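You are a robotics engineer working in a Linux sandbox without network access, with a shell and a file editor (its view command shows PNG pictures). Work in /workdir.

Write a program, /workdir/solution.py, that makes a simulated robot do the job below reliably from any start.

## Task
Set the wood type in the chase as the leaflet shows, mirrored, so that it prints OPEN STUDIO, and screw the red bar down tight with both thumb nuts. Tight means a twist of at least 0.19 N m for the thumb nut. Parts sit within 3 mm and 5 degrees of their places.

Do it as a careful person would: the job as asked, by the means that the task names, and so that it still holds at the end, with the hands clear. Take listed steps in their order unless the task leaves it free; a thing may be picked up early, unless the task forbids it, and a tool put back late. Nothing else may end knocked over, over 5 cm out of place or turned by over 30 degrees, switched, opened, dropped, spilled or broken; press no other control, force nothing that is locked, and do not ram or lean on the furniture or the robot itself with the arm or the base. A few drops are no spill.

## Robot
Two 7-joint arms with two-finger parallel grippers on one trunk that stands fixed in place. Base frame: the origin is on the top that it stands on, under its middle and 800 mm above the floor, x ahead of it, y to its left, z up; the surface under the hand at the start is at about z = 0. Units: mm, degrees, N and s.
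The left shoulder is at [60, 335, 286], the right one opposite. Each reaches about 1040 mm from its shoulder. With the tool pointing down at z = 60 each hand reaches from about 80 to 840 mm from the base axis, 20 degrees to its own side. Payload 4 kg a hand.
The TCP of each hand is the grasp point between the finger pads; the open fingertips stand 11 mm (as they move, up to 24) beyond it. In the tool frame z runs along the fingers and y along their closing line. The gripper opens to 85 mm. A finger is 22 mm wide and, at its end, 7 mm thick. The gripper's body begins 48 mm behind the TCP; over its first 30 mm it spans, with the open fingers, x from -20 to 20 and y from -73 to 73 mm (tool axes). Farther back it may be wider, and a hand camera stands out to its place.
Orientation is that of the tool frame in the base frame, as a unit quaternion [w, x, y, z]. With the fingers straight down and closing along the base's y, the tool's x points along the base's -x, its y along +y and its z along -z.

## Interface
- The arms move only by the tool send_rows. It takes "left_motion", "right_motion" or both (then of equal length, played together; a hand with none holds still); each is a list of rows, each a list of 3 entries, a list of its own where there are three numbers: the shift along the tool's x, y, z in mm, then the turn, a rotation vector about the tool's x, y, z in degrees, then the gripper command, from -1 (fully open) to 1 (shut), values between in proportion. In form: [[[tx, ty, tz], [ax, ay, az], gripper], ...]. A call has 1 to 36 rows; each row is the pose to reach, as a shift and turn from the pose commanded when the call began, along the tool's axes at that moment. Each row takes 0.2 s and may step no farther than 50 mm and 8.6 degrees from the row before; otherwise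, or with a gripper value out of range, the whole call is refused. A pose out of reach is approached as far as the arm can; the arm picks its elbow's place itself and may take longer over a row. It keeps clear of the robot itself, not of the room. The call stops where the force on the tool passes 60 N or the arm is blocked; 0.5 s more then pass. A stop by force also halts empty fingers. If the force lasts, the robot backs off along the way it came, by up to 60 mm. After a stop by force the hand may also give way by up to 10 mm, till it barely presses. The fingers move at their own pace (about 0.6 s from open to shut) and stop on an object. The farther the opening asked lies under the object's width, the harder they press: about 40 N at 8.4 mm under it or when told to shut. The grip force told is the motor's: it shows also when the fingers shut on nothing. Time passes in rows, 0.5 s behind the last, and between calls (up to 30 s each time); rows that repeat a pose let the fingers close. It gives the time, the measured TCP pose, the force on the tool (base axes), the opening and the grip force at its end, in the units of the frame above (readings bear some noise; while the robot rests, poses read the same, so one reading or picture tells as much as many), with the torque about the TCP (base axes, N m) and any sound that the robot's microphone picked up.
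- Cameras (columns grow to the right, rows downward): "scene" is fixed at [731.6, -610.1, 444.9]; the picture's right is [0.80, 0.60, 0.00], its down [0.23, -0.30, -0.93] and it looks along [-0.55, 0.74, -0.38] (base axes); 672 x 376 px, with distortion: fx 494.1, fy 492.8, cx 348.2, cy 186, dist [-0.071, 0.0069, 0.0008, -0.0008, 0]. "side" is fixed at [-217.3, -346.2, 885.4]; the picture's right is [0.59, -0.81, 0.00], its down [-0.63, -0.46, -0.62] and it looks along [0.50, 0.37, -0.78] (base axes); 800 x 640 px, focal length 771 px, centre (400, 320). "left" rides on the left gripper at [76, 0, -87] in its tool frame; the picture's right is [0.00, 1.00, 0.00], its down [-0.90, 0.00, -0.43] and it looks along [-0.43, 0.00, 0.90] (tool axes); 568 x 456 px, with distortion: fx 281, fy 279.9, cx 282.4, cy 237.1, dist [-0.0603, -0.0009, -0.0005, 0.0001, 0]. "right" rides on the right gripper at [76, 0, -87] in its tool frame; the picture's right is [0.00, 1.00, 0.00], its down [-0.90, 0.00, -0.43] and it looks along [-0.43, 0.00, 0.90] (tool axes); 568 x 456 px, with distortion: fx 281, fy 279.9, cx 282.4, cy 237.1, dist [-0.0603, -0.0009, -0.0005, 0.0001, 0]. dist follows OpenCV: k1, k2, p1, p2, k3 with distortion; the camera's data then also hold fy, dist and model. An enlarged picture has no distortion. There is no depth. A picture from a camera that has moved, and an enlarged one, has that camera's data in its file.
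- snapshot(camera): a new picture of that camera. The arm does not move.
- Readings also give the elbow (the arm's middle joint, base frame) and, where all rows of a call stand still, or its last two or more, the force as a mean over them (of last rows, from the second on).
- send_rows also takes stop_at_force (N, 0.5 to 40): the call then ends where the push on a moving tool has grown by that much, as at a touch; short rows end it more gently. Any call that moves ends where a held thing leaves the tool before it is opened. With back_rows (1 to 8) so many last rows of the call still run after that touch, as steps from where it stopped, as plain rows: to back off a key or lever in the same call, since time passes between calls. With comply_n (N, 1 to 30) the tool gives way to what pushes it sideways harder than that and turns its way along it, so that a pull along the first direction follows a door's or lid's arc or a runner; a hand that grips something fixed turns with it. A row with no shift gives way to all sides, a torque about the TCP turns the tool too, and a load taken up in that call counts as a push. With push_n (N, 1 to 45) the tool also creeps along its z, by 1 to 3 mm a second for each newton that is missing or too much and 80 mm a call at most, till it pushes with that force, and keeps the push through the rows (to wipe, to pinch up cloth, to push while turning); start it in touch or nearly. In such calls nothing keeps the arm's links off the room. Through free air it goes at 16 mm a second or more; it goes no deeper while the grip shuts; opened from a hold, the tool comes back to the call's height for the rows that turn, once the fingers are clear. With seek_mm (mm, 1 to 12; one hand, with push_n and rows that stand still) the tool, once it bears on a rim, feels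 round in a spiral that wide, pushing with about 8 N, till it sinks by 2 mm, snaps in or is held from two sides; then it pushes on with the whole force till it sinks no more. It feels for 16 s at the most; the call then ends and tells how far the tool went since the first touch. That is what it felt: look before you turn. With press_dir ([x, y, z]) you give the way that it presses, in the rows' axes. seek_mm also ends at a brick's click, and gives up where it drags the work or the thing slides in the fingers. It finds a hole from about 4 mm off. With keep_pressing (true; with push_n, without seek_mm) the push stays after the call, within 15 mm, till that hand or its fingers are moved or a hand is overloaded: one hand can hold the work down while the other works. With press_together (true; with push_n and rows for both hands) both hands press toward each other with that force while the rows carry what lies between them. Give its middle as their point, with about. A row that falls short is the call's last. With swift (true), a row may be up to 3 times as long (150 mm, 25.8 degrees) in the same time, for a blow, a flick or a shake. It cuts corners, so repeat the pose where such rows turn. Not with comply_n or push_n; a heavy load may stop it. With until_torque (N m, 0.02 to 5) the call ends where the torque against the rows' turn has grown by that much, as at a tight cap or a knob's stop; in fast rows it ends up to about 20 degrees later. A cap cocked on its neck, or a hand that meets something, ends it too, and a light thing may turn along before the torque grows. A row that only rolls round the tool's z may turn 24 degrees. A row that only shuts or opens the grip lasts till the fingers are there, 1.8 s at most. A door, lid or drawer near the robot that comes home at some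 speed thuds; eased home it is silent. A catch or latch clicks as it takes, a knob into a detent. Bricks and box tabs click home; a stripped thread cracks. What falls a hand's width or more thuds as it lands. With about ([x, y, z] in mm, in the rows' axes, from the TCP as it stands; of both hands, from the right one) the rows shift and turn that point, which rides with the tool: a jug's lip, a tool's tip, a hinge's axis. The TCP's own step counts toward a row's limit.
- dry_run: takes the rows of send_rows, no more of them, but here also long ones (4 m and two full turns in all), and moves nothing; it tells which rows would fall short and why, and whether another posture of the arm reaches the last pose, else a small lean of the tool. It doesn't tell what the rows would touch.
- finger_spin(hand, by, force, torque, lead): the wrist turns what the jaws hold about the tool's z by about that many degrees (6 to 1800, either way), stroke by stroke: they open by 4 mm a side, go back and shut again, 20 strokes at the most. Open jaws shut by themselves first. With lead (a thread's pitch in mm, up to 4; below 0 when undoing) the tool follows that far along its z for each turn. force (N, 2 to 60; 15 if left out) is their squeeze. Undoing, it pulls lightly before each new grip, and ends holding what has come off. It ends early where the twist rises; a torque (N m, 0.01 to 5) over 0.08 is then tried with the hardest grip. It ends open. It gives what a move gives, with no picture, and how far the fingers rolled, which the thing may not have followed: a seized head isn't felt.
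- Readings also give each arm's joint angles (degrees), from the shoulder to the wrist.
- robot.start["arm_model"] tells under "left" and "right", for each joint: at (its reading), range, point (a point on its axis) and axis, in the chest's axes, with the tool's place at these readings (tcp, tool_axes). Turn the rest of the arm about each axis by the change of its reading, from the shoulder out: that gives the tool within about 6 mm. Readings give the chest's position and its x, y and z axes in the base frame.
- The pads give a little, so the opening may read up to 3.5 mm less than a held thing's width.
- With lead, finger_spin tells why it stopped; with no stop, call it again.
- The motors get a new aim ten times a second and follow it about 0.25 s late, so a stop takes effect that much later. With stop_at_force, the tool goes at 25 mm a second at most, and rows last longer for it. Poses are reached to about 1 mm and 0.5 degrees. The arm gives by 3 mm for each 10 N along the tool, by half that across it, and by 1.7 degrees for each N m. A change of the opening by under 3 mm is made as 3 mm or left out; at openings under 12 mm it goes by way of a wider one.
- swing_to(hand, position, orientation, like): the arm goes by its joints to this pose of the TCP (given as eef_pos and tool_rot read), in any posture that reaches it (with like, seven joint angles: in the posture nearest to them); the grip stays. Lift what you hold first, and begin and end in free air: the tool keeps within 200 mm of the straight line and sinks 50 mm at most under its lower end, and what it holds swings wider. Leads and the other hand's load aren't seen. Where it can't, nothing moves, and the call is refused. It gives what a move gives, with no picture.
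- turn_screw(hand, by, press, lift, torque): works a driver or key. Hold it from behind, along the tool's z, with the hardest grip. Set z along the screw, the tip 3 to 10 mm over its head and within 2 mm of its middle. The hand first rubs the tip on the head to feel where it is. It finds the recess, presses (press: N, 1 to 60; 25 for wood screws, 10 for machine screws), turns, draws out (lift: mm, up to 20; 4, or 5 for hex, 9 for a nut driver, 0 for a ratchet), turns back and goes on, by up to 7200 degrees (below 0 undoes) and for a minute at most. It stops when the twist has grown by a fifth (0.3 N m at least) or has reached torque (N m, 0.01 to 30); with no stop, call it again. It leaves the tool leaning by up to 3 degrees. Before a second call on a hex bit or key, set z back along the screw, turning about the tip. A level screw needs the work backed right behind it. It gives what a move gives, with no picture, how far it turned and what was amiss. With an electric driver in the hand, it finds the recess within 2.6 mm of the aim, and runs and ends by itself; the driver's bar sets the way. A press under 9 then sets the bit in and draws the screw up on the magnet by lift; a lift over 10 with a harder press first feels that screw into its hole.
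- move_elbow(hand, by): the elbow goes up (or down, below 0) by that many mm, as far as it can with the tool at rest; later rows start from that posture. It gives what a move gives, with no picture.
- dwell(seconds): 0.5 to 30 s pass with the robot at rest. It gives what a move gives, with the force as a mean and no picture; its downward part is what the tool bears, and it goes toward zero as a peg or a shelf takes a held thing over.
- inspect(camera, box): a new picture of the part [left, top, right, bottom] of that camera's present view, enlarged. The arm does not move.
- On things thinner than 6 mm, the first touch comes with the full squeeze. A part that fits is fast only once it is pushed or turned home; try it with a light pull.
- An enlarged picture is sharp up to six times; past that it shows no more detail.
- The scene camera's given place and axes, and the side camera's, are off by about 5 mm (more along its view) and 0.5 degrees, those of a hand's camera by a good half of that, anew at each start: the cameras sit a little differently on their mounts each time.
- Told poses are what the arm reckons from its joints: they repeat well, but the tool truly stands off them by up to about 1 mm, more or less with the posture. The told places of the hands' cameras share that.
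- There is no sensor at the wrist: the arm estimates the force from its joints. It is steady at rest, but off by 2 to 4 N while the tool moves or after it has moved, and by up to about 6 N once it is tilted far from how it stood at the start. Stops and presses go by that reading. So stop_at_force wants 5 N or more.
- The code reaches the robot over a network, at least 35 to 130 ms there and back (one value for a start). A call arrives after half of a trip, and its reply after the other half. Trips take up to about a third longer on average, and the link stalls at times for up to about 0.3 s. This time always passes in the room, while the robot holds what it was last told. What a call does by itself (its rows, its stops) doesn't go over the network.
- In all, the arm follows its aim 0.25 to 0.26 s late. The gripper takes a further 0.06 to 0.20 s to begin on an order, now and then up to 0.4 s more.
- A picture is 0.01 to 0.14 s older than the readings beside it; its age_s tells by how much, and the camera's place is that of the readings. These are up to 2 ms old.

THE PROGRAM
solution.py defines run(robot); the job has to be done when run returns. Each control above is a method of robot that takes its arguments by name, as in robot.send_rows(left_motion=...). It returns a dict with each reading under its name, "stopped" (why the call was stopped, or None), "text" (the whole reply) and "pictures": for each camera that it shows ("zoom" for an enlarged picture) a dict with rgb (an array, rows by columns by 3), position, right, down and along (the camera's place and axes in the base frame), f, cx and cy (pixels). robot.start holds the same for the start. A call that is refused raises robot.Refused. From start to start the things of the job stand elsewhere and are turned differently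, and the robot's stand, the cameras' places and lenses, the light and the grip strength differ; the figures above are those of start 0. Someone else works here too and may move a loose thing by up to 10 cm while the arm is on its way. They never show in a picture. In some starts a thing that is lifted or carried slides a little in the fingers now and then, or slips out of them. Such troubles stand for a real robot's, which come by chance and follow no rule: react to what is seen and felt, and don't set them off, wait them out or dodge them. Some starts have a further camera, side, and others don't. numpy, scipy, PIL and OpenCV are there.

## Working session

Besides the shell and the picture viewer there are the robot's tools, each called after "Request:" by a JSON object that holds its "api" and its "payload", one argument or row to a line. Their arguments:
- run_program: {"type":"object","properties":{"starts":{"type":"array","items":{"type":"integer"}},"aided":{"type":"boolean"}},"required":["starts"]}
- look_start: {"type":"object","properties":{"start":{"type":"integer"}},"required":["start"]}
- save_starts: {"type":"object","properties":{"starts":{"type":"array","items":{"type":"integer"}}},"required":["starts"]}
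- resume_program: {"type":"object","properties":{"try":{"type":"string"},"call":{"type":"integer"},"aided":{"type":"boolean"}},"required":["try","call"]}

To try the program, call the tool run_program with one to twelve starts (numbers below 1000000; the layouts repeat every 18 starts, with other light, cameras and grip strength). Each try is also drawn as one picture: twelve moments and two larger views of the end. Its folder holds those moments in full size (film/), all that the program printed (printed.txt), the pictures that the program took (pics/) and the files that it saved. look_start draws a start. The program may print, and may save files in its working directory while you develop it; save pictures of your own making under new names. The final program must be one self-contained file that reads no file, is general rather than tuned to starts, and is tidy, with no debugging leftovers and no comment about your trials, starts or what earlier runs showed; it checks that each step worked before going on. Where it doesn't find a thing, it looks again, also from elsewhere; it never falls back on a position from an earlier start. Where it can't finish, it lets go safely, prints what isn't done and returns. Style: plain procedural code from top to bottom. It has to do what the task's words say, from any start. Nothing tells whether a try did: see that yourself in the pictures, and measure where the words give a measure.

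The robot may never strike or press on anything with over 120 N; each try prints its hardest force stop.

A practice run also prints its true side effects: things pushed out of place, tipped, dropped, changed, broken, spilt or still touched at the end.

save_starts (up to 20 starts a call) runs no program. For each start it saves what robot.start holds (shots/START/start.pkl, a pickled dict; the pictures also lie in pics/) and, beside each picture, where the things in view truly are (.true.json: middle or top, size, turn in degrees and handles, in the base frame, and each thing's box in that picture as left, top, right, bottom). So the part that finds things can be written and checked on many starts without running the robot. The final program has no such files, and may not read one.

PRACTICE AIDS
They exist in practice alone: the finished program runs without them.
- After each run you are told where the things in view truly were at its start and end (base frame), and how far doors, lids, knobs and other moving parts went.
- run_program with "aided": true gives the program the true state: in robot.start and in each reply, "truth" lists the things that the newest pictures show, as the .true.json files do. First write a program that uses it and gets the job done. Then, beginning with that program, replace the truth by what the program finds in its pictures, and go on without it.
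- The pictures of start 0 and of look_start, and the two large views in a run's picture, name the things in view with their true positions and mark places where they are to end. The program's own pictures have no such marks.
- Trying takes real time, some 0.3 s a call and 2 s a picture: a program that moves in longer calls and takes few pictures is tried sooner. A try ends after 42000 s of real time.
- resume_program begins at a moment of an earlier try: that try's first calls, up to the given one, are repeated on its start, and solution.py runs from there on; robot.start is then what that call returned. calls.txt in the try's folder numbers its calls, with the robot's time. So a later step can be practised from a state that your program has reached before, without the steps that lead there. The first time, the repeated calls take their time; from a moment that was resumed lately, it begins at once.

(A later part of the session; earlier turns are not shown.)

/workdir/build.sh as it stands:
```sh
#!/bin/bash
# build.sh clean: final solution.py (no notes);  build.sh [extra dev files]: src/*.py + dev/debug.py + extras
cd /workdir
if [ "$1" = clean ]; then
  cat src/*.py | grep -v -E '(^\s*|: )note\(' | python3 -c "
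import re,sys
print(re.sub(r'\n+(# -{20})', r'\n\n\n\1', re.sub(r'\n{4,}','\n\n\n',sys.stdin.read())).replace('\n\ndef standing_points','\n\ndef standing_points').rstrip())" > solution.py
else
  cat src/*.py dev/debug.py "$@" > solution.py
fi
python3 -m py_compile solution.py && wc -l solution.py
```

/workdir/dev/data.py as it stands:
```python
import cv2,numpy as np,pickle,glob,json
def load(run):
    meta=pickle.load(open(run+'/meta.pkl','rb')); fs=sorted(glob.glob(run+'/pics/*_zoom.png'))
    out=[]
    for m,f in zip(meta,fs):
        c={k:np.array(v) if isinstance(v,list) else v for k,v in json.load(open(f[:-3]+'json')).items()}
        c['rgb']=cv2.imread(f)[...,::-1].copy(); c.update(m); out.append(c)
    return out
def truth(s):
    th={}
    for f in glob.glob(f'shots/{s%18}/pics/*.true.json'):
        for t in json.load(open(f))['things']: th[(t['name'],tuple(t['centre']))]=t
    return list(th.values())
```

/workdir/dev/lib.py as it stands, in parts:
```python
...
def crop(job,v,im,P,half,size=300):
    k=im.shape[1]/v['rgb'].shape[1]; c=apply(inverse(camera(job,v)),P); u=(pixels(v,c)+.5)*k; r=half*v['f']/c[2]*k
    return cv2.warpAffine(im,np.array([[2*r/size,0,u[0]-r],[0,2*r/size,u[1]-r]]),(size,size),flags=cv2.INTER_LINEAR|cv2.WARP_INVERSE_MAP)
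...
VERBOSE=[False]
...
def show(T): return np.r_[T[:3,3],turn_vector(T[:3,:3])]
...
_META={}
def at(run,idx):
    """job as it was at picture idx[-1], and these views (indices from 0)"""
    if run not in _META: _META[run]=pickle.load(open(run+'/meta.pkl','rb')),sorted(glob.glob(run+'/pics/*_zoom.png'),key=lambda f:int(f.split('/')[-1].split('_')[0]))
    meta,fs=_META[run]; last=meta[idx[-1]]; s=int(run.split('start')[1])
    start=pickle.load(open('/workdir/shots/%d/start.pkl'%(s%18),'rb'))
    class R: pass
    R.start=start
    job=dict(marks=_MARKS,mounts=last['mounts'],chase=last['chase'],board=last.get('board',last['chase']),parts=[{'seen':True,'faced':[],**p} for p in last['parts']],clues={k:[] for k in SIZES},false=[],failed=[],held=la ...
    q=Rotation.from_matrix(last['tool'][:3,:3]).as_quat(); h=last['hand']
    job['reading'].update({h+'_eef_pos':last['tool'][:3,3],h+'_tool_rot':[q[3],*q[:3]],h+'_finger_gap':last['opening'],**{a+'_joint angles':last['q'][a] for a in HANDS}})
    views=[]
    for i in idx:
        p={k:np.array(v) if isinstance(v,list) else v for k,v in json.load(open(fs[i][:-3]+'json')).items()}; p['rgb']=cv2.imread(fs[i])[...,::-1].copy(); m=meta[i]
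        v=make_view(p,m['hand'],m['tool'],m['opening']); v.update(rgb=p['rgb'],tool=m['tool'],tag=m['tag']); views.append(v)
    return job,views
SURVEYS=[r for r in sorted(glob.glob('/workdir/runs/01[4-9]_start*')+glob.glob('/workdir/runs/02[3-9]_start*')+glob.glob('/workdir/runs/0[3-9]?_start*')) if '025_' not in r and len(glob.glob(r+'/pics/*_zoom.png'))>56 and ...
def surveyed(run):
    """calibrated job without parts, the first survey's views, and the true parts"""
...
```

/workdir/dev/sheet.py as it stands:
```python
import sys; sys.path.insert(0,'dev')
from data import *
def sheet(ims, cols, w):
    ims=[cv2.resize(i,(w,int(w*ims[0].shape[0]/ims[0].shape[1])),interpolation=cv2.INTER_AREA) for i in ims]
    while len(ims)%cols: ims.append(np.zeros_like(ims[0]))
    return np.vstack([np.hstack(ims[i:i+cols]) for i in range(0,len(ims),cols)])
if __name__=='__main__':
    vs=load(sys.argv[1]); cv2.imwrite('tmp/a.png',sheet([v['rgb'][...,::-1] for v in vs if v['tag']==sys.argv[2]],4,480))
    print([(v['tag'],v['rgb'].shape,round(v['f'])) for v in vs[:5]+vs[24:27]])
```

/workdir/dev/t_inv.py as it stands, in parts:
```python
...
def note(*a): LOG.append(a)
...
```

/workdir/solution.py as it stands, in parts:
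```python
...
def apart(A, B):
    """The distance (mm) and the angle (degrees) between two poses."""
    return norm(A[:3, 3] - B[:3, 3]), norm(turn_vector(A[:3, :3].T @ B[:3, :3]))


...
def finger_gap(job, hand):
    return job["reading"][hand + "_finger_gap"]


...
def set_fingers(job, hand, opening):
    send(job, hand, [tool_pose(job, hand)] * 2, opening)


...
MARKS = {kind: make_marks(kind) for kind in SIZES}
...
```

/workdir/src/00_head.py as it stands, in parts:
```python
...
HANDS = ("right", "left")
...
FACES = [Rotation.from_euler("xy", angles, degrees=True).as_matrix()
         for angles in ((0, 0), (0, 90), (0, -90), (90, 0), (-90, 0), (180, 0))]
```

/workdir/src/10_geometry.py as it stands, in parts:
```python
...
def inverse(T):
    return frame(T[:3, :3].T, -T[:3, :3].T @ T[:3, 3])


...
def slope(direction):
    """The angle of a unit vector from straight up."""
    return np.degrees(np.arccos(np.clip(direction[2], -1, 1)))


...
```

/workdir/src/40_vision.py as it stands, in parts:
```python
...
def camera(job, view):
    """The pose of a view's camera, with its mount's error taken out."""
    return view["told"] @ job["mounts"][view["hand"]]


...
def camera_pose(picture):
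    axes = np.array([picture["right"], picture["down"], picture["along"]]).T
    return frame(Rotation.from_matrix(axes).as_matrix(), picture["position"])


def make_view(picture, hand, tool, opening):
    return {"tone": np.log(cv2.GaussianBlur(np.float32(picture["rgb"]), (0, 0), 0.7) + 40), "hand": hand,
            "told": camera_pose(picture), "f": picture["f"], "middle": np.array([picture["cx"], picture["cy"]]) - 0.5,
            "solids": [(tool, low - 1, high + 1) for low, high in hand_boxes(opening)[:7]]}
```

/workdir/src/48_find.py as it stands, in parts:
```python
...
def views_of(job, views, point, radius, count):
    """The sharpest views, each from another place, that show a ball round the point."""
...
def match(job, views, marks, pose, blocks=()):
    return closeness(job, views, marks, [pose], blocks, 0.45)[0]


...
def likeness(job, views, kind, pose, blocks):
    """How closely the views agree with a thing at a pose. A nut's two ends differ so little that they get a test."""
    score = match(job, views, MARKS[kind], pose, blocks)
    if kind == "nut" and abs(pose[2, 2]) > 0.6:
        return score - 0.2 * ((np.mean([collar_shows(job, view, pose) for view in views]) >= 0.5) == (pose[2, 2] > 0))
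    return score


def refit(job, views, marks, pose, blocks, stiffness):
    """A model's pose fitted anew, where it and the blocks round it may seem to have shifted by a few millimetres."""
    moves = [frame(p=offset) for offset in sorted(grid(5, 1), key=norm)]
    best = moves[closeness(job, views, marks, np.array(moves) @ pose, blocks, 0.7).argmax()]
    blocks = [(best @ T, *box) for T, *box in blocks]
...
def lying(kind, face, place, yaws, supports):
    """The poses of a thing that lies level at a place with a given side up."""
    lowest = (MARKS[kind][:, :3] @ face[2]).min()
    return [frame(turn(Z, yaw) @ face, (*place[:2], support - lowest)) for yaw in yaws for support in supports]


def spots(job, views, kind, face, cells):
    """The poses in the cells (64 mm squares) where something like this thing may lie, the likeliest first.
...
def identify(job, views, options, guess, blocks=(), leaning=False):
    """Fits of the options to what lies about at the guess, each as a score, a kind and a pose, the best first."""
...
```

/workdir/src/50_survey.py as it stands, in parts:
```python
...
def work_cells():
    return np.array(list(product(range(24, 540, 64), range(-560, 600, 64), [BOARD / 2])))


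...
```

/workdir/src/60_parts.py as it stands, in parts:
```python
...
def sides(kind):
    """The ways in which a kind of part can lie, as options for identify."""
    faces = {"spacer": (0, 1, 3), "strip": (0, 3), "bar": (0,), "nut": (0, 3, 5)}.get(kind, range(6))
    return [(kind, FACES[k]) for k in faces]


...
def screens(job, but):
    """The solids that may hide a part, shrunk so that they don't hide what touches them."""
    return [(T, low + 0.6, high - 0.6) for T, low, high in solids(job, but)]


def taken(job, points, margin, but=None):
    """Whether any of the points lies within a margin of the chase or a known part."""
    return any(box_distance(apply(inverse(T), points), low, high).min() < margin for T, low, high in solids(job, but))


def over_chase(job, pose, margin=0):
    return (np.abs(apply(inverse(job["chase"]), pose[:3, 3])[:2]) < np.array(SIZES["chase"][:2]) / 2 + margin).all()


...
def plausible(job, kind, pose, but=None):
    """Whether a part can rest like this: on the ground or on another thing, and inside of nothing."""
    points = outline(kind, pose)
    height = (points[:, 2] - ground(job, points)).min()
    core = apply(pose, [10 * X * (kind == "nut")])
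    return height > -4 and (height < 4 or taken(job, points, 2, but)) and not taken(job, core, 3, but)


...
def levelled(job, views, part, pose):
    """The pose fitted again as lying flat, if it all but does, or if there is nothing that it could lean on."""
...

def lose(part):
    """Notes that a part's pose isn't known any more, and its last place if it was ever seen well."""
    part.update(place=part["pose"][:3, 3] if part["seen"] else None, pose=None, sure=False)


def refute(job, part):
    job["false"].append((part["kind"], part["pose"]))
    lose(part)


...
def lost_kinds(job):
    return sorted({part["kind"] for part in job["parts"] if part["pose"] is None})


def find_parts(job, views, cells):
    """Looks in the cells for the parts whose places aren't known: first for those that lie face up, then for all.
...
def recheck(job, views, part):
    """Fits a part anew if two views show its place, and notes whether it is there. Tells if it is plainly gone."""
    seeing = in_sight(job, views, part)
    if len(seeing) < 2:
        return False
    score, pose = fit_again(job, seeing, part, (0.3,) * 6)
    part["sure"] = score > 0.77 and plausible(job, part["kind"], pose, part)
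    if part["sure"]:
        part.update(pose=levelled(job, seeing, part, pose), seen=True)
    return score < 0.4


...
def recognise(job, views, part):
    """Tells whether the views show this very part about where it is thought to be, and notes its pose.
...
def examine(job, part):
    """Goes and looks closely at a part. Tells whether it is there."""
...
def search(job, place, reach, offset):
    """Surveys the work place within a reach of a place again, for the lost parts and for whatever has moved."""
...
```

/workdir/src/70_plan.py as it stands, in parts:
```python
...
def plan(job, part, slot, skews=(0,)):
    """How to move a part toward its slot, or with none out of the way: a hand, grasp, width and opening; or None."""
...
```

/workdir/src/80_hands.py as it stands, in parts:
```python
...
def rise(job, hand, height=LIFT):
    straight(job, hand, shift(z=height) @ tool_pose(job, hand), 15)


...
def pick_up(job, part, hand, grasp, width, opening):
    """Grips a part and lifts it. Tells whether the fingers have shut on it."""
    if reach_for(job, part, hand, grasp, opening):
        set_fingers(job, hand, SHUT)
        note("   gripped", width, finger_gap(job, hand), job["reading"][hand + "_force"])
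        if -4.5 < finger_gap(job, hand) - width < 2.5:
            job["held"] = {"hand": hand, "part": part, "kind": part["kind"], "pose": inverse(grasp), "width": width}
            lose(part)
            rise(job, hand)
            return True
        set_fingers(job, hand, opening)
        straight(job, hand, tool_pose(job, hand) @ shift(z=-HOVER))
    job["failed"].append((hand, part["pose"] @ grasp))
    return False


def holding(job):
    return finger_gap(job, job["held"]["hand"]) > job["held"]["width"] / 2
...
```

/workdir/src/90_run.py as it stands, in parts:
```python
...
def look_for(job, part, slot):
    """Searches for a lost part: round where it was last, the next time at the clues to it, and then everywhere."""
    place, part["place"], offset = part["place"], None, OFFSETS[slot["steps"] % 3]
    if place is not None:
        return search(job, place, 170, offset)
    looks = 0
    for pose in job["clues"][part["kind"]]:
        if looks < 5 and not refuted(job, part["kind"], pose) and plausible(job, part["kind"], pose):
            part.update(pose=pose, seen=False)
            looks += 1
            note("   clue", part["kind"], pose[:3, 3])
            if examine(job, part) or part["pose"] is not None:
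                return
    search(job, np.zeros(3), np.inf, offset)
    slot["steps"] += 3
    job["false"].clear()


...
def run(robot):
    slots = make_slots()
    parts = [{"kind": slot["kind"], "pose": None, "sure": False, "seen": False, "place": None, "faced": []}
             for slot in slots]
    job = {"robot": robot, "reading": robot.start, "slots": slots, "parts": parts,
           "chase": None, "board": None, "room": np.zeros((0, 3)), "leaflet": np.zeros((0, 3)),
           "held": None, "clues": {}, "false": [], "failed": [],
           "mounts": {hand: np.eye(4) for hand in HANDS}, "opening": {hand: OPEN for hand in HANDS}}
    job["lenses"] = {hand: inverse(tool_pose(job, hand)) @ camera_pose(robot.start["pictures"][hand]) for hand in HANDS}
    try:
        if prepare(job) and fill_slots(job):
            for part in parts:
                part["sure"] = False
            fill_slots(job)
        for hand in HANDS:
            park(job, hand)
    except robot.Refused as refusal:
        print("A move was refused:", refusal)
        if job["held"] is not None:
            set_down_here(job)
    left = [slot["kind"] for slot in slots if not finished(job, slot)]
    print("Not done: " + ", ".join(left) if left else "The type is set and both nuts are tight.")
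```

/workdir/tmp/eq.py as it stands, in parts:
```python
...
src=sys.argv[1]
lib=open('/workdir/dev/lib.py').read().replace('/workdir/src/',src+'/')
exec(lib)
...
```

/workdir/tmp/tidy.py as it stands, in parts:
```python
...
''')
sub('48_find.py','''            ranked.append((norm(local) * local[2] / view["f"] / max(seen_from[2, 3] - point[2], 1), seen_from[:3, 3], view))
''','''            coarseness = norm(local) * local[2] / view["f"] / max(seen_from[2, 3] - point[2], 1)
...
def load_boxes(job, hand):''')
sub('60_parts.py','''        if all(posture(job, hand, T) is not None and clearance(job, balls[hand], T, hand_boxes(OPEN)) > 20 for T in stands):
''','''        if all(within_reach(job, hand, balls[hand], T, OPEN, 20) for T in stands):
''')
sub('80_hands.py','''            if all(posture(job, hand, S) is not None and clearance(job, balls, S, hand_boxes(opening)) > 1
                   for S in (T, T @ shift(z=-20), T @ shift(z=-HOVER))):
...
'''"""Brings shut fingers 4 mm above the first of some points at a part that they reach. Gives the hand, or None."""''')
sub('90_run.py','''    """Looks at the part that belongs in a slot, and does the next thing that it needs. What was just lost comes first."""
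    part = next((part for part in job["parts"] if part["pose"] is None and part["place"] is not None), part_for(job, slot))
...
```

View /workdir/tmp/b.png

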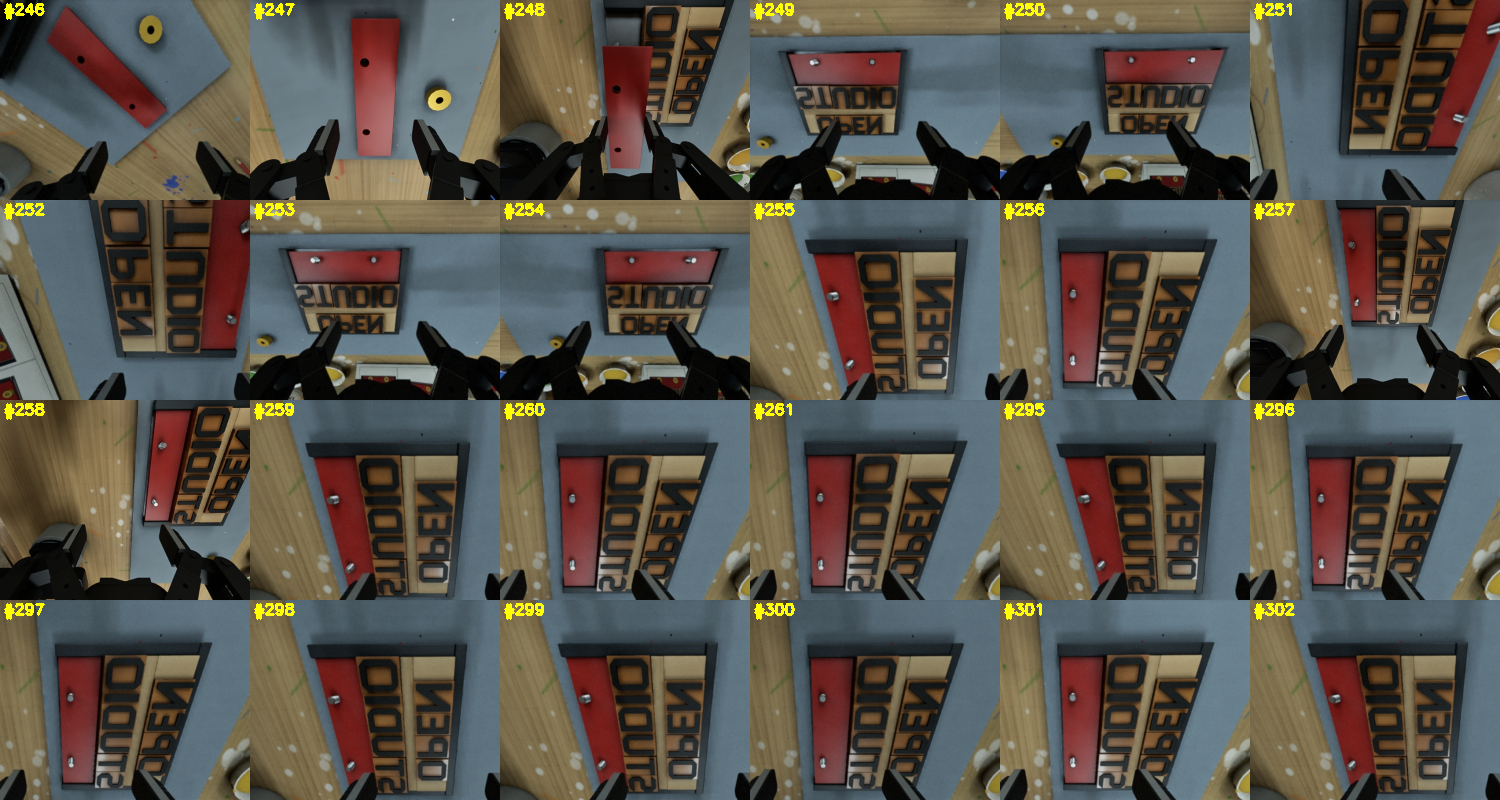

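```bash
cd /workdir; python3 - <<'E'
import re,glob,collections
H=collections.defaultdict(list)
for f in sorted(glob.glob('/workdir/runs/03[014]_start*/log.txt')+glob.glob('/workdir/runs/029_start*/log.txt')):
    placed=set(); cur=None; L=open(f).read().splitlines()
    for i,l in enumerate(L):
        m=re.search(r'\] (\w+) step',l)
        if m:
            if cur and m[1]!=cur: placed.add(cur)
            cur=m[1]
        m=re.search(r'recheck (\w+) 2 \[([\d. ]+)\]',l)
        if m and m[1] in placed and m[1]!=cur and m[1] not in('nut',):
            s=max(map(float,m[2].split()))
            if s<.77: H[round(s*50)/50].append(m[1]+f[-10:-8])
for k in sorted(H): print(k,len(H[k]),*H[k][:12])
E
```

```text
0.48 1 T58
0.52 1 strip57
0.58 2 strip57 strip57
0.62 1 spacer60
0.64 1 strip57
0.68 1 O51
0.7 1 I52
0.72 5 I52 spacer58 O69 O69 E69
0.74 4 strip57 E69 I69 I69
0.76 13 O51 E52 N52 spacer58 P58 O58 I86 I86 I69 N69 N69 I69
```

```bash
cd /workdir && cat > tmp/fix.py <<'E'
def sub(f, old, new):
    p='/workdir/src/'+f; s=open(p).read(); assert s.count(old)==1,(f,old,s.count(old)); open(p,'w').write(s.replace(old,new))
sub('48_find.py','''    """How closely the views agree with a thing at a pose. A nut's two ends differ so little that they get a test."""
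    score = match(job, views, MARKS[kind], pose, blocks)
''','''    """How closely the views agree with a thing at a pose.

    A nut's two ends differ so little that they get a test. A loose spacer has to show edges in every direction,
    or else any narrow stretch of the table would pass for it.
    """
    marks = MARKS[kind]
    score = match(job, views, marks, pose, blocks)
    if kind == "spacer" and not over_chase(job, pose):
        subsets = [marks[(marks[:, 15] > 0) | (np.abs(marks[:, 3:6] @ axis) < 0.5)] for axis in (X, Y, Z)]
        return min(score, *(match(job, views, subset, pose, blocks) + 0.1 for subset in subsets))
''')
sub('60_parts.py','''    """Fits a part anew if two views show its place, and notes whether it is there. Tells if it is plainly gone."""
''','''    """Fits a part anew if two views show its place, and notes whether it is there. Tells if it is plainly gone.

    For a part that was sure to be in the chase, a fair match is enough to stay so.
    """
''')
sub('60_parts.py','''    part["sure"] = score > 0.77 and plausible(job, part["kind"], pose, part)
    if part["sure"]:
        part.update(pose=levelled(job, seeing, part, pose), seen=True)
    return score < 0.4
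''','''    if score > 0.77 and plausible(job, part["kind"], pose, part):
        part.update(pose=levelled(job, seeing, part, pose), sure=True, seen=True)
    elif score < 0.6 or not over_chase(job, pose) or apart(pose, part["pose"])[0] > 2:
        part["sure"] = False
    return score < 0.4
''')
sub('90_run.py','''    """Searches for a lost part: round where it was last, the next time at the clues to it, and then everywhere."""
''','''    """Searches for a lost part: round where it was last; the next time among the parts that it may have been taken
    for, at the clues to it, and then everywhere.
    """
''')
sub('90_run.py','''    looks = 0
''','''    for other in sorted(job["parts"], key=lambda other: other["seen"]):
        if other["pose"] is not None and not other["sure"]:
            note("   doubt", other["kind"], other["pose"][:3, 3])
            examine(job, other)
            if part["pose"] is not None:
                return
    looks = 0
''')
sub('80_hands.py','''    """Grips a part and lifts it. Tells whether the fingers have shut on it."""
''','''    """Grips a part and lifts it. Tells whether the fingers have shut on it. Three empty grips mean it isn't there."""
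''')
sub('80_hands.py','''            lose(part)
            rise(job, hand)
            return True
        set_fingers(job, hand, opening)
''','''            part["misses"] = 0
            lose(part)
            rise(job, hand)
            return True
        part["misses"] += finger_gap(job, hand) < 3
        set_fingers(job, hand, opening)
''')
sub('80_hands.py','''    job["failed"].append((hand, part["pose"] @ grasp))
''','''    job["failed"].append((hand, part["pose"] @ grasp))
    if part["misses"] == 3:
        part["misses"] = 0
        refute(job, part)
''')
sub('90_run.py','''"place": None, "faced": []}
             for slot in slots]''','''"place": None, "faced": [],
              "misses": 0} for slot in slots]''')
E
python3 tmp/fix.py && ./build.sh clean && python3 dev/lint.py | grep -v "blank 2"; awk 'length>120{print FILENAME":"FNR": "length}' solution.py; cat dev/t_inv.py; cat dev/par2.sh
```

```text
1960 solution.py
unused top: ['run']
exec(open('/workdir/dev/lib.py').read())
LOG=[]
def note(*a): LOG.append(a)
for run in [r for r in SURVEYS if int(r.split("/")[-1][:3])>=18][int(sys.argv[1])::2]:
    job,views,T=surveyed(run); LOG.clear()
    if job['chase'] is None: continue
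    t=time.time(); find_parts(job,views,work_cells()); out=[]
    for (_,k,sc,p,sl) in LOG:
        kk,c,y=min(T,key=lambda x:norm(x[1]-p)+5*(x[0]!=k)); e=norm(c-p)
        if sc<0.8 or sl>4 or e>2.5 or kk!=k or k=='strip': out.append('%s %.2f'%(k[:3],sc)+(' <%d'%sl if sl>4 else '')+(' !!%s %.0f'%(kk,e) if e>2.5 or kk!=k else ''))
    print(run[14:],int(run.split('start')[1])%18,'%ds'%(time.time()-t),'|'.join(out),'LOST' if lost_kinds(job) else '',*lost_kinds(job),flush=True)
#!/bin/bash
# usage: par2.sh script  (script gets 0 / 1: every other survey)
export OMP_NUM_THREADS=1 OPENBLAS_NUM_THREADS=1 OPENCV_FOR_THREADS_NUM=1
python3 $1 0 > /tmp/o1 2>&1 & python3 $1 1 > /tmp/o2 2>&1; wait; cat /tmp/o1 /tmp/o2
```

```bash
cd /workdir && sed -i "s/{'seen':True,'faced':\[\],\*\*p}/{'seen':True,'faced':[],'misses':0,**p}/" dev/lib.py && cat > dev/t_inv.py <<'E'
exec(open('/workdir/dev/lib.py').read())
LOG=[]
def note(*a): LOG.append(a)
for run in [r for r in SURVEYS if int(r.split("/")[-1][:3])>=29][int(sys.argv[1])::2]:
    job,views,T=surveyed(run); LOG.clear()
    if job['chase'] is None: continue
    t=time.time(); find_parts(job,views,work_cells()); out=[]
    for (_,k,sc,p,sl) in LOG:
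        kk,c,y=min(T,key=lambda x:norm(x[1]-p)+5*(x[0]!=k)); e=norm(c-p)
        if e>6 or kk!=k or k=='spacer': out.append('%s %.2f'%(k[:3],sc)+(' !!%s %.0f'%(kk,e) if e>6 or kk!=k else ''))
    print(run[14:],'%ds'%(time.time()-t),'|'.join(out),'LOST' if lost_kinds(job) else '',*lost_kinds(job),flush=True)
E
timeout 570 dev/par2.sh dev/t_inv.py | sort
```

```text
(no output)
```

```bash
cd /workdir; cat /tmp/o1 /tmp/o2 | sort; ps aux | grep t_inv | grep -v grep | wc -l
```

```text
029_start43 40s spa 0.88|spa 0.82 
029_start45 42s spa 0.84|spa 0.83 
029_start46 43s spa 0.87|spa 0.73 
029_start47 43s spa 0.92|spa 0.88 
029_start48 45s spa 0.89|spa 0.89 
029_start49 44s spa 0.90|spa 0.85 
030_start51 43s spa 0.90|spa 0.85 
030_start52 46s spa 0.87|spa 0.83 
030_start53 42s spa 0.89|spa 0.88 
030_start54 68s spa 0.88|spa 0.84 
030_start58 67s spa 0.92|spa 0.83 
030_start68 69s spa 0.91|spa 0.89|T 0.70 !!spacer 268 
031_start56 43s spa 0.87|spa 0.84 
031_start57 44s spa 0.86|spa 0.82 
031_start62 42s spa 0.86|spa 0.80 
031_start72 65s spa 0.87|spa 0.86 
031_start76 68s spa 0.89|spa 0.85 
031_start86 45s spa 0.86|spa 0.86 
034_start60 45s spa 0.78|spa 0.71 
034_start69 42s spa 0.83|spa 0.81 
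0
```

```bash
cd /workdir && ./build.sh
```

```text
2010 solution.py
```

Request:
{"api": "run_program", "payload": {
  "starts": [94,68,69],
  "aided": true
}}

```text
start 94: the program ran to its end; ended at 1939 s after 1295 calls; force stops 0; side effects: none; picture: runs/035_start94/film.png
truly, at the start (base frame, mm): blank spacer middle [350.0, -251.0, 17.0], turned -89.0 degrees; letter o block middle [209.0, 150.0, 21.0], turned 44.0 degrees; letter p block middle [411.0, -212.0, 21.0], turned -153.0 degrees; letter e block middle [305.0, 224.0, 21.0], turned -94.0 degrees; letter n block middle [475.0, -289.0, 18.0], turned 4.0 degrees; blank spacer middle [194.0, -344.0, 14.0], turned 131.0 degrees; letter s block middle [298.0, -427.0, 12.0], turned -153.0 degrees; letter t block middle [490.0, 213.0, 14.0], turned -9.0 degrees; letter u block middle [407.0, -321.0, 21.0], turned -112.0 degrees; letter d block middle [201.0, -210.0, 20.0], turned -69.0 degrees; letter i block middle [321.0, 179.0, 21.0], turned 89.0 degrees; letter o block middle [215.0, 239.0, 21.0], turned 11.0 degrees; spacing strip middle [435.0, -50.0, 17.0], turned -90.0 degrees; red foot bar middle [417.0, 162.0, 14.0], turned -90.0 degrees; thumb nut middle [321.0, 336.0, 7.0], turned -145.0 degrees; thumb nut middle [333.0, -312.0, 16.0], turned 138.0 degrees
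truly, at the end (base frame, mm): blank spacer middle [352.0, -124.0, 20.0], turned -90.0 degrees; letter o block middle [352.0, -96.0, 24.0], turned 90.0 degrees; letter p block middle [352.0, -62.0, 24.0], turned -90.0 degrees; letter e block middle [352.0, -33.0, 24.0], turned -90.0 degrees; letter n block middle [352.0, -4.0, 24.0], turned 90.0 degrees; blank spacer middle [352.0, 24.0, 20.0], turned 90.0 degrees; letter s block middle [295.0, -120.0, 24.0], turned -90.0 degrees; letter t block middle [490.0, 213.0, 14.0], turned -9.0 degrees; letter u block middle [407.0, -321.0, 21.0], turned -112.0 degrees; letter d block middle [201.0, -210.0, 20.0], turned -69.0 degrees; letter i block middle [321.0, 179.0, 21.0], turned 89.0 degrees; letter o block middle [215.0, 239.0, 21.0], turned 11.0 degrees; spacing strip middle [325.0, -50.0, 20.0], turned -90.0 degrees; red foot bar middle [417.0, 162.0, 14.0], turned -90.0 degrees; thumb nut middle [321.0, 336.0, 7.0], turned -145.0 degrees; thumb nut middle [333.0, -312.0, 16.0], turned 138.0 degrees
Not done: T, O, I, D, U, bar, nut, nut

start 68: the program ran to its end; ended at 1489 s after 841 calls; force stops 0; side effects: none; picture: runs/035_start68/film.png
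truly, at the start (base frame, mm): blank spacer middle [431.0, -245.0, 17.0], turned -25.0 degrees; letter o block middle [247.0, 260.0, 21.0], turned -90.0 degrees; letter p block middle [331.0, -96.0, 21.0], turned -90.0 degrees; letter e block middle [247.0, 196.0, 21.0], turned -90.0 degrees; letter n block middle [333.0, -154.0, 21.0], turned 167.0 degrees; blank spacer middle [252.0, -320.0, 8.0], turned 75.0 degrees; letter s block middle [125.0, -151.0, 12.0], turned 98.0 degrees; letter t block middle [362.0, 377.0, 17.0], turned 179.0 degrees; letter u block middle [461.0, -86.0, 21.0], turned -61.0 degrees; letter d block middle [195.0, -98.0, 18.0], turned -146.0 degrees; letter i block middle [331.0, 196.0, 21.0], turned -90.0 degrees; letter o block middle [225.0, 352.0, 21.0], turned 76.0 degrees; spacing strip middle [435.0, 50.0, 17.0], turned -90.0 degrees; red foot bar middle [417.0, 262.0, 14.0], turned -90.0 degrees; thumb nut middle [340.0, 242.0, 16.0], turned -123.0 degrees; thumb nut middle [429.0, -185.0, 16.0], turned -52.0 degrees
truly, at the end (base frame, mm): blank spacer middle [352.0, -24.0, 20.0], turned -90.0 degrees; letter o block middle [351.0, 4.0, 24.0], turned -90.0 degrees; letter p block middle [351.0, 37.0, 24.0], turned -90.0 degrees; letter e block middle [351.0, 67.0, 24.0], turned -90.0 degrees; letter n block middle [351.0, 96.0, 24.0], turned 90.0 degrees; blank spacer middle [351.0, 124.0, 20.0], turned 90.0 degrees; letter s block middle [296.0, -21.0, 24.0], turned 90.0 degrees; letter t block middle [296.0, 9.0, 24.0], turned -90.0 degrees; letter u block middle [296.0, 39.0, 24.0], turned -90.0 degrees; letter d block middle [295.0, 72.0, 24.0], turned -90.0 degrees; letter i block middle [296.0, 94.0, 24.0],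 turned -90.0 degrees; letter o block middle [296.0, 118.0, 24.0], turned 90.0 degrees; spacing strip middle [324.0, 50.0, 20.0], turned -90.0 degrees; red foot bar middle [250.0, 50.0, 16.0], turned -90.0 degrees; thumb nut middle [240.0, 6.0, 27.0], turned -137.0 degrees; thumb nut middle [240.0, 94.0, 27.0], turned -74.0 degrees
The type is set and both nuts are tight.

start 69: the program ran to its end; ended at 1969 s after 1082 calls; force stops 0; side effects: none; picture: runs/035_start69/film.png
truly, at the start (base frame, mm): blank spacer middle [354.0, 3.0, 17.0], turned 145.0 degrees; letter o block middle [171.0, 376.0, 21.0], turned 20.0 degrees; letter p block middle [268.0, 15.0, 21.0], turned 138.0 degrees; letter e block middle [202.0, 280.0, 21.0], turned 108.0 degrees; letter n block middle [413.0, -111.0, 21.0], turned -28.0 degrees; blank spacer middle [141.0, -153.0, 14.0], turned 115.0 degrees; letter s block middle [125.0, 15.0, 12.0], turned -121.0 degrees; letter t block middle [299.0, 363.0, 21.0], turned 109.0 degrees; letter u block middle [349.0, -119.0, 21.0], turned 59.0 degrees; letter d block middle [219.0, -61.0, 21.0], turned -59.0 degrees; letter i block middle [421.0, 496.0, 12.0], turned -142.0 degrees; letter o block middle [228.0, 443.0, 21.0], turned 10.0 degrees; spacing strip middle [385.0, 150.0, 17.0], turned -90.0 degrees; red foot bar middle [367.0, 362.0, 14.0], turned -90.0 degrees; thumb nut middle [304.0, 514.0, 7.0], turned -16.0 degrees; thumb nut middle [362.0, -56.0, 16.0], turned 104.0 degrees
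truly, at the end (base frame, mm): blank spacer middle [300.0, 77.0, 20.0], turned 90.0 degrees; letter o block middle [300.0, 105.0, 24.0], turned 90.0 degrees; letter p block middle [300.0, 137.0, 24.0], turned -90.0 degrees; letter e block middle [299.0, 167.0, 24.0], turned -89.0 degrees; letter n block middle [299.0, 197.0, 24.0], turned -90.0 degrees; blank spacer middle [300.0, 225.0, 20.0], turned -90.0 degrees; letter s block middle [245.0, 80.0, 24.0], turned -90.0 degrees; letter t block middle [244.0, 109.0, 24.0], turned -90.0 degrees; letter u block middle [244.0, 141.0, 24.0], turned -90.0 degrees; letter d block middle [244.0, 172.0, 24.0], turned -90.0 degrees; letter i block middle [244.0, 195.0, 24.0], turned -90.0 degrees; letter o block middle [244.0, 218.0, 24.0], turned -90.0 degrees; spacing strip middle [272.0, 150.0, 20.0], turned -90.0 degrees; red foot bar middle [199.0, 151.0, 16.0], turned -90.0 degrees; thumb nut middle [188.0, 195.0, 27.0], turned -39.0 degrees; thumb nut middle [188.0, 107.0, 27.0], turned 105.0 degrees
The type is set and both nuts are tight.
```

```bash
cd /workdir; awk '/ T step 1 /{f=1} f' runs/035_start94/log.txt | grep -v -E "recheck|refound|chase \[" | cut -c1-125 | head -42; echo; awk '/ T step 1 /{f=1} f' runs/035_start94/log.txt | awk '{print $3,$4}' | sort | uniq -c | sort -rn | head -14
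```

```text
[746 #144] T step 1 None
[746 #144]    doubt D [ 200.45 -210.52   21.32]
[762 #146]    recognise D as D 0.88 0.88 [0. 0. 0. 0. 0. 0.] 21
[762 #146]    doubt U [ 406.04 -320.66   20.5 ]
[772 #148]    recognise U as U 0.91 0.91 [ 0.03 -0.09 -0.64  0.    0.   -0.09] 0
[772 #148]    doubt O [214.04 239.26  20.5 ]
[779 #150]    recognise O as O 0.88 0.87 [ 0.02 -0.02  0.11  0.   -0.    0.01] 0
[779 #150]    doubt bar [416.31 162.39  13.5 ]
[793 #152]    recognise bar as bar 0.93 0.93 [0. 0. 0. 0. 0. 0.] 0
[793 #152]    doubt nut [319.65 335.78   6.5 ]
[797 #154]    recognise nut as nut 0.89 0.85 [-0.08  0.02  0.91  0.    0.   -4.39] 0
[797 #154]    clue T [ 469.27 -289.62   17.78]
[805 #156]    recognise T as T 0.35 0.21 [-12.09 -30.21  -0.46  85.77  -5.42 154.88] 58
[805 #156]    clue T [ 299.26 -422.2    18.5 ]
[810 #158]    recognise T as T 0.26 0.06 [  5.53  -4.57  -8.27 -64.73  72.72  -7.2 ] 71
[810 #158]    clue T [580.3   84.82  22.34]
[819 #160]    recognise T as T 0.58 0.07 [   9.12   -8.21  -21.26  -32.46  -26.9  -105.79] 90
[819 #160]    clue T [ 382.06 -582.35   18.91]
[830 #162]    recognise T as T 0.5 0.23 [   1.21   10.    -19.31 -175.79   35.17   15.08] 94
[830 #162]    clue T [304.05 219.84  24.75]
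[838 #164]    recognise T as T 0.52 0.02 [   9.02  -16.26   31.22   22.81 -161.35   -9.73] 108
[876 #212]    found T 0.68 [351.67 -62.96  40.79] 163
[876 #212] T step 5 [351.67 -62.96  40.79]
[911 #214]    recognise T as T 0.61 0.61 [0. 0. 0. 0. 0. 0.] 163
[911 #214] T step 6 None
[911 #214]    doubt O [215.35 236.58  20.5 ]
[917 #216]    recognise O as O 0.88 0.88 [-0.01  0.06 -0.54  0.   -0.    0.11] 0
[917 #216]    doubt D [ 199.78 -209.76   20.49]
[933 #218]    recognise D as D 0.88 0.88 [0. 0. 0. 0. 0. 0.] 21
[933 #218]    clue T [ 384.7  -556.67   21.97]
[946 #220]    recognise T as T 0.54 0.19 [  -2.8    -2.92   11.35 -152.08  -85.75  -22.14] 76
[946 #220]    clue T [ 385.64 -592.35   19.34]
[950 #222]    recognise T as T 0.46 0.19 [  -2.48    9.97   16.35  -19.44    5.08 -157.56] 100
[950 #222]    clue T [365.36 -40.25  50.95]
[957 #224]    recognise T as T 0.68 0.52 [ -9.27  -2.86 -16.26 -57.16  82.64  71.49] 82
[957 #224] T step 7 [348.82 -37.57  41.68]
[961 #226]    recognise T as T 0.6 0.43 [  0.25   2.89  -2.61  -3.17  -6.18 -27.97] 85
[961 #226] T step 8 None
[992 #254]    found T 0.62 [350.44 -88.68  41.29] 106
[1054 #282] T step 9 [350.44 -88.68  41.29]
[1060 #284]    recognise T as T 0.73 0.35 [  3.25  -2.03   1.36  -8.26 -14.64  85.94] 91
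[1060 #284]    misfit [56.59  5.91 14.59] 129.38

     31 recheck T
     27 recognise T
     24 T step
     20 recheck D
     13 clue T
     12 recheck O
     12 chase [
     11 recheck nut
      9 recheck U
      7 found T
      6 recognise D
      6 doubt D
      5 recognise U
      5 recognise O
```

```bash
cd /workdir && cat > dev/t_t.py <<'E'
exec(open('/workdir/dev/lib.py').read())
VERBOSE[0]=True
run='/workdir/runs/035_start94'; P=np.array([489,213,14.]); rows=[]
def top(f,n=2): return [(round(float(s),2),k,p[:3,3].round(),round(slope(p[:3,2]))) for s,k,p in f[:n]]
at(run,[0]); meta=_META[run][0]; W=[i for i,m in enumerate(meta) if m['tag']=='wide']; firsts=[i for i in W if i-4 not in W and i+44 in W]; print(firsts)
for a in firsts[:3]:
    job,views=at(run,list(range(a,a+48))+[max(a+48,150)]); views=views[:-1]
    for p in job['parts']:
        if p['kind']=='T': p['pose']=None
    vs=views_of(job,views,P,25,5); rows.append(np.hstack([crop(job,v,v['rgb'][...,::-1].copy(),P,60,260) for v in vs])); print(a,[(camera(job,v)[:2,3].round(),round(v['f'])) for v in vs])
    for k,(kind,face) in enumerate(sides('T')):
        sp=[s for s in spots(job,views,'T',face,work_cells()) if not taken(job,s[None,:3,3],2)]; near=[(i,s) for i,s in enumerate(sp) if norm(s[:2,3]-P[:2])<16][:1]
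        print('  face',k,[(i,top(identify(job,views,[('T',face)],s,screens(job,None),True),1)) for i,s in near])
cv2.imwrite('/workdir/tmp/a.png',np.vstack(rows))
E
timeout 550 python3 dev/t_t.py
```

```text
[0, 136, 164, 226, 410, 472, 595]
0 [(array([448., 280.]), 552), (array([380., 198.]), 587), (array([328., 161.]), 587), (array([399.,  38.]), 587), (array([247., -80.]), 238)]
  face 0 [(11, [(0.46, 'T', array([492., 213.,  18.]), 0)])]
  face 1 [(11, [(0.56, 'T', array([488., 210.,  21.]), 90)])]
  face 2 [(7, [(0.61, 'T', array([490., 213.,  14.]), 90)])]
  face 3 [(18, [(0.52, 'T', array([489., 211.,  14.]), 99)])]
  face 4 [(15, [(0.54, 'T', array([487., 212.,  16.]), 94)])]
  face 5 [(7, [(0.39, 'T', array([491., 213.,  15.]), 174)])]
136 [(array([478., 228.]), 587), (array([465., 140.]), 285), (array([358., 111.]), 587), (array([365., 140.]), 290), (array([428., -11.]), 238)]
  face 0 [(9, [(0.47, 'T', array([492., 213.,  21.]), 0)])]
  face 1 [(1, [(0.68, 'T', array([489., 213.,  15.]), 90)])]
  face 2 [(0, [(0.69, 'T', array([489., 213.,  15.]), 90)])]
  face 3 [(17, [(0.57, 'T', array([488., 212.,  12.]), 94)])]
  face 4 [(16, [(0.61, 'T', array([487., 209.,  10.]), 94)])]
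  face 5 [(10, [(0.44, 'T', array([492., 213.,   1.]), 180)])]
164 [(array([478., 228.]), 587), (array([410., 248.]), 587), (array([358., 111.]), 587), (array([280., 128.]), 238), (array([428., -11.]), 238)]
  face 0 [(9, [(0.45, 'T', array([492., 213.,  20.]), 0)])]
  face 1 [(3, [(0.63, 'T', array([489., 213.,  16.]), 90)])]
  face 2 [(1, [(0.62, 'T', array([489., 213.,  15.]), 90)])]
  face 3 [(10, [(0.54, 'T', array([487., 218.,   9.]), 90)])]
  face 4 [(11, [(0.53, 'T', array([492., 212.,  10.]), 82)])]
  face 5 [(5, [(0.46, 'T', array([492., 212.,   6.]), 155)])]
```

View /workdir/tmp/a.png

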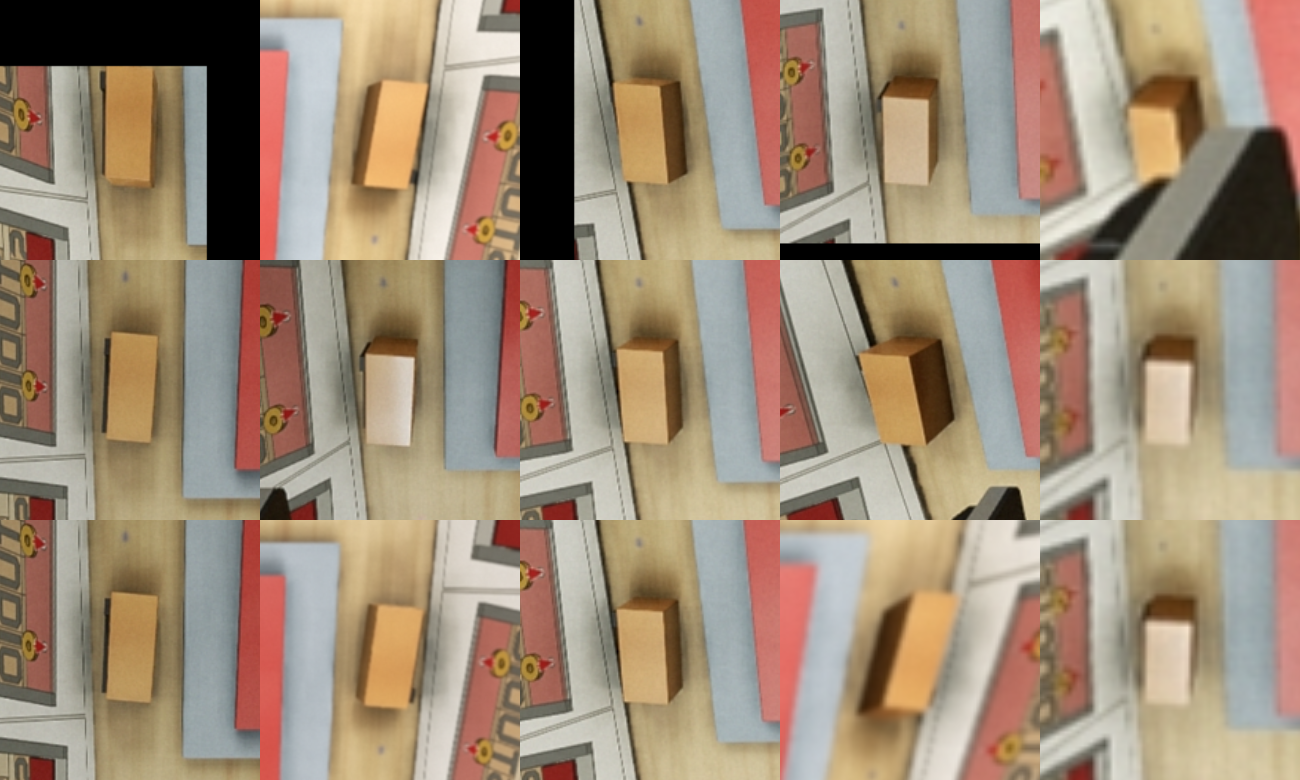

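```bash
cd /workdir; cat > dev/t_t.py <<'E'
exec(open('/workdir/dev/lib.py').read())
VERBOSE[0]=True
job,_=at('/workdir/runs/035_start94',[143]); meta=_META['/workdir/runs/035_start94'][0]
lens={}
for h in HANDS:
    i=next(i for i,m in enumerate(meta) if m['hand']==h); lens[h]=inverse(meta[i]['tool'])@at('/workdir/runs/035_start94',[i])[1][0]['told']
fs=sorted(glob.glob('/workdir/runs/032_start94/pics/*_zoom.png'),key=lambda f:int(f.split('/')[-1].split('_')[0]))
def view(i,h='left'):
    p={k:np.array(v) if isinstance(v,list) else v for k,v in json.load(open(fs[i][:-3]+'json')).items()}; p['rgb']=cv2.imread(fs[i])[...,::-1].copy()
    return make_view(p,h,camera_pose(p)@inverse(lens[h]),85)
T=[p for p in job['parts'] if p['kind']=='T'][0]
for i in (133,135,137):
    T.update(pose=lying('T',FACES[2],(489,213),[175],[0])[0],seen=False); vs=[view(i),view(i+1)]; recognise(job,vs,T)
print(show(T['pose']),T['pose'][:3,2], 'leaflet foot',job['leaflet'][(abs(job['leaflet'][:,1]-213)<20)&(job['leaflet'][:,2]<8),0].round())
slot=job['slots'][8]; print(plan(job,T,slot) is not None, plan(job,T,None,(15,-15,30,-30)) is not None)
r=job['room']; print('room near',r[norm(r-T['pose'][:3,3],axis=1)<70].round().tolist()[:30])
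cv2.imwrite('/workdir/tmp/b.png',np.vstack([np.hstack([cv2.resize(cv2.imread(fs[k]),(213,171),interpolation=cv2.INTER_AREA) for k in ks]) for ks in (range(121,127),range(127,133),range(167,173),range(173,179),range(179,185))]))
E
timeout 550 python3 dev/t_t.py; awk '/ T step 1 /{f=1} / O step/{if(f)exit} f' runs/031_start76/log.txt | grep -v -E "recheck|refound|chase \[" | cut -c1-110 | head -24
```

```text
   recognise T as T 0.77 0.75 [ 0.57  0.29  0.32  0.37 -0.    0.  ] 90
   recognise T as T 0.76 0.74 [ 0.42  0.07  0.29  0.21  0.   -0.  ] 90
   recognise T as T 0.76 0.71 [ 0.56  0.08  0.53  0.25 -0.    0.  ] 90
[489.55 212.96  14.   124.85  -5.17 124.85] [ 1.   -0.08 -0.  ] leaflet foot [509. 509. 509. 509. 509. 509. 509. 509.]
False False
room near [[470.0, 200.0, 25.0], [470.0, 205.0, 15.0], [470.0, 205.0, 25.0], [470.0, 210.0, 15.0], [475.0, 190.0, 25.0], [475.0, 195.0, 15.0], [475.0, 195.0, 25.0], [475.0, 200.0, 15.0], [475.0, 200.0, 25.0], [475.0, 205.0, 15.0], [475.0, 205.0, 25.0], [475.0, 210.0, 15.0], [475.0, 210.0, 25.0], [475.0, 215.0, 25.0], [475.0, 220.0, 25.0], [475.0, 225.0, 25.0], [480.0, 185.0, 25.0], [480.0, 190.0, 15.0], [480.0, 190.0, 25.0], [480.0, 195.0, 15.0], [480.0, 195.0, 25.0], [480.0, 200.0, 15.0], [480.0, 200.0, 25.0], [480.0, 205.0, 15.0], [480.0, 205.0, 25.0], [480.0, 210.0, 15.0], [480.0, 210.0, 25.0], [480.0, 215.0, 15.0], [480.0, 215.0, 25.0], [480.0, 220.0, 15.0]]
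[682 #115] T step 1 [490.88 212.78  14.  ]
[692 #117]    recognise T as T 0.79 0.76 [  -0.37    0.25    0.1    -0.      0.39 -180.  ] 90
[692 #117]    plan T staged 0.0 1
[712 #118]    reach T right 0.83 [-0.38 -0.82] 58.0
[725 #118]    gripped 42.0 42.2 [-0.2, 0.7, 0.8]
[729 #119]    load [0.44 0.4  0.36 0.21] [-0.29  0.06 -0.15 -0.    0.33  0.21]
[740 #119]    landing T [-0.21 -0.64  0.02] [0.5, 0.0, 0.7]
[743 #119] T step 2 [349.84  99.46  23.11]
[746 #121]    recognise T as T 0.8 0.77 [ 2.34  0.19 -0.31  0.53 -0.    0.  ] 90
[746 #121]    plan T staged 3.5 2
[770 #122]    reach T right 0.93 [-0.22 -0.35] 58.0
[783 #122]    gripped 42.0 42.2 [1.5, -0.9, 1.7]
[792 #123]    load [0.53 0.5  0.34 0.45] [-1.1   1.17 -0.19  0.   -0.07 -0.27]
[802 #123]    landing T [ 0.38 -0.16 -0.06] [-2.4, 0.0, -1.5]
[805 #123] T step 3 [430.4   19.85  20.54]
[813 #125]    recognise T as T 0.84 0.83 [-0.04 -0.01  1.63 -1.29 -1.22 -0.2 ] 2
[813 #125]    plan T final 0.0 4
[816 #126]    reach T right 0.9 [-0.91 -0.14] 58.0
[830 #126]    gripped 42.0 42.2 [0.2, 0.3, 0.1]
[835 #127]    load [0.5  0.45 0.45 0.34] [-0.23 -0.1  -0.04  0.   -0.06 -0.31]
[845 #127]    landing T [-0.02 -0.26 -0.09] [0.6, -0.5, 0.4]
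[849 #127] T step 4 [297.46 -92.25  23.75]
[854 #129]    misfit [-0.67  0.67  0.  ] 0.06
```

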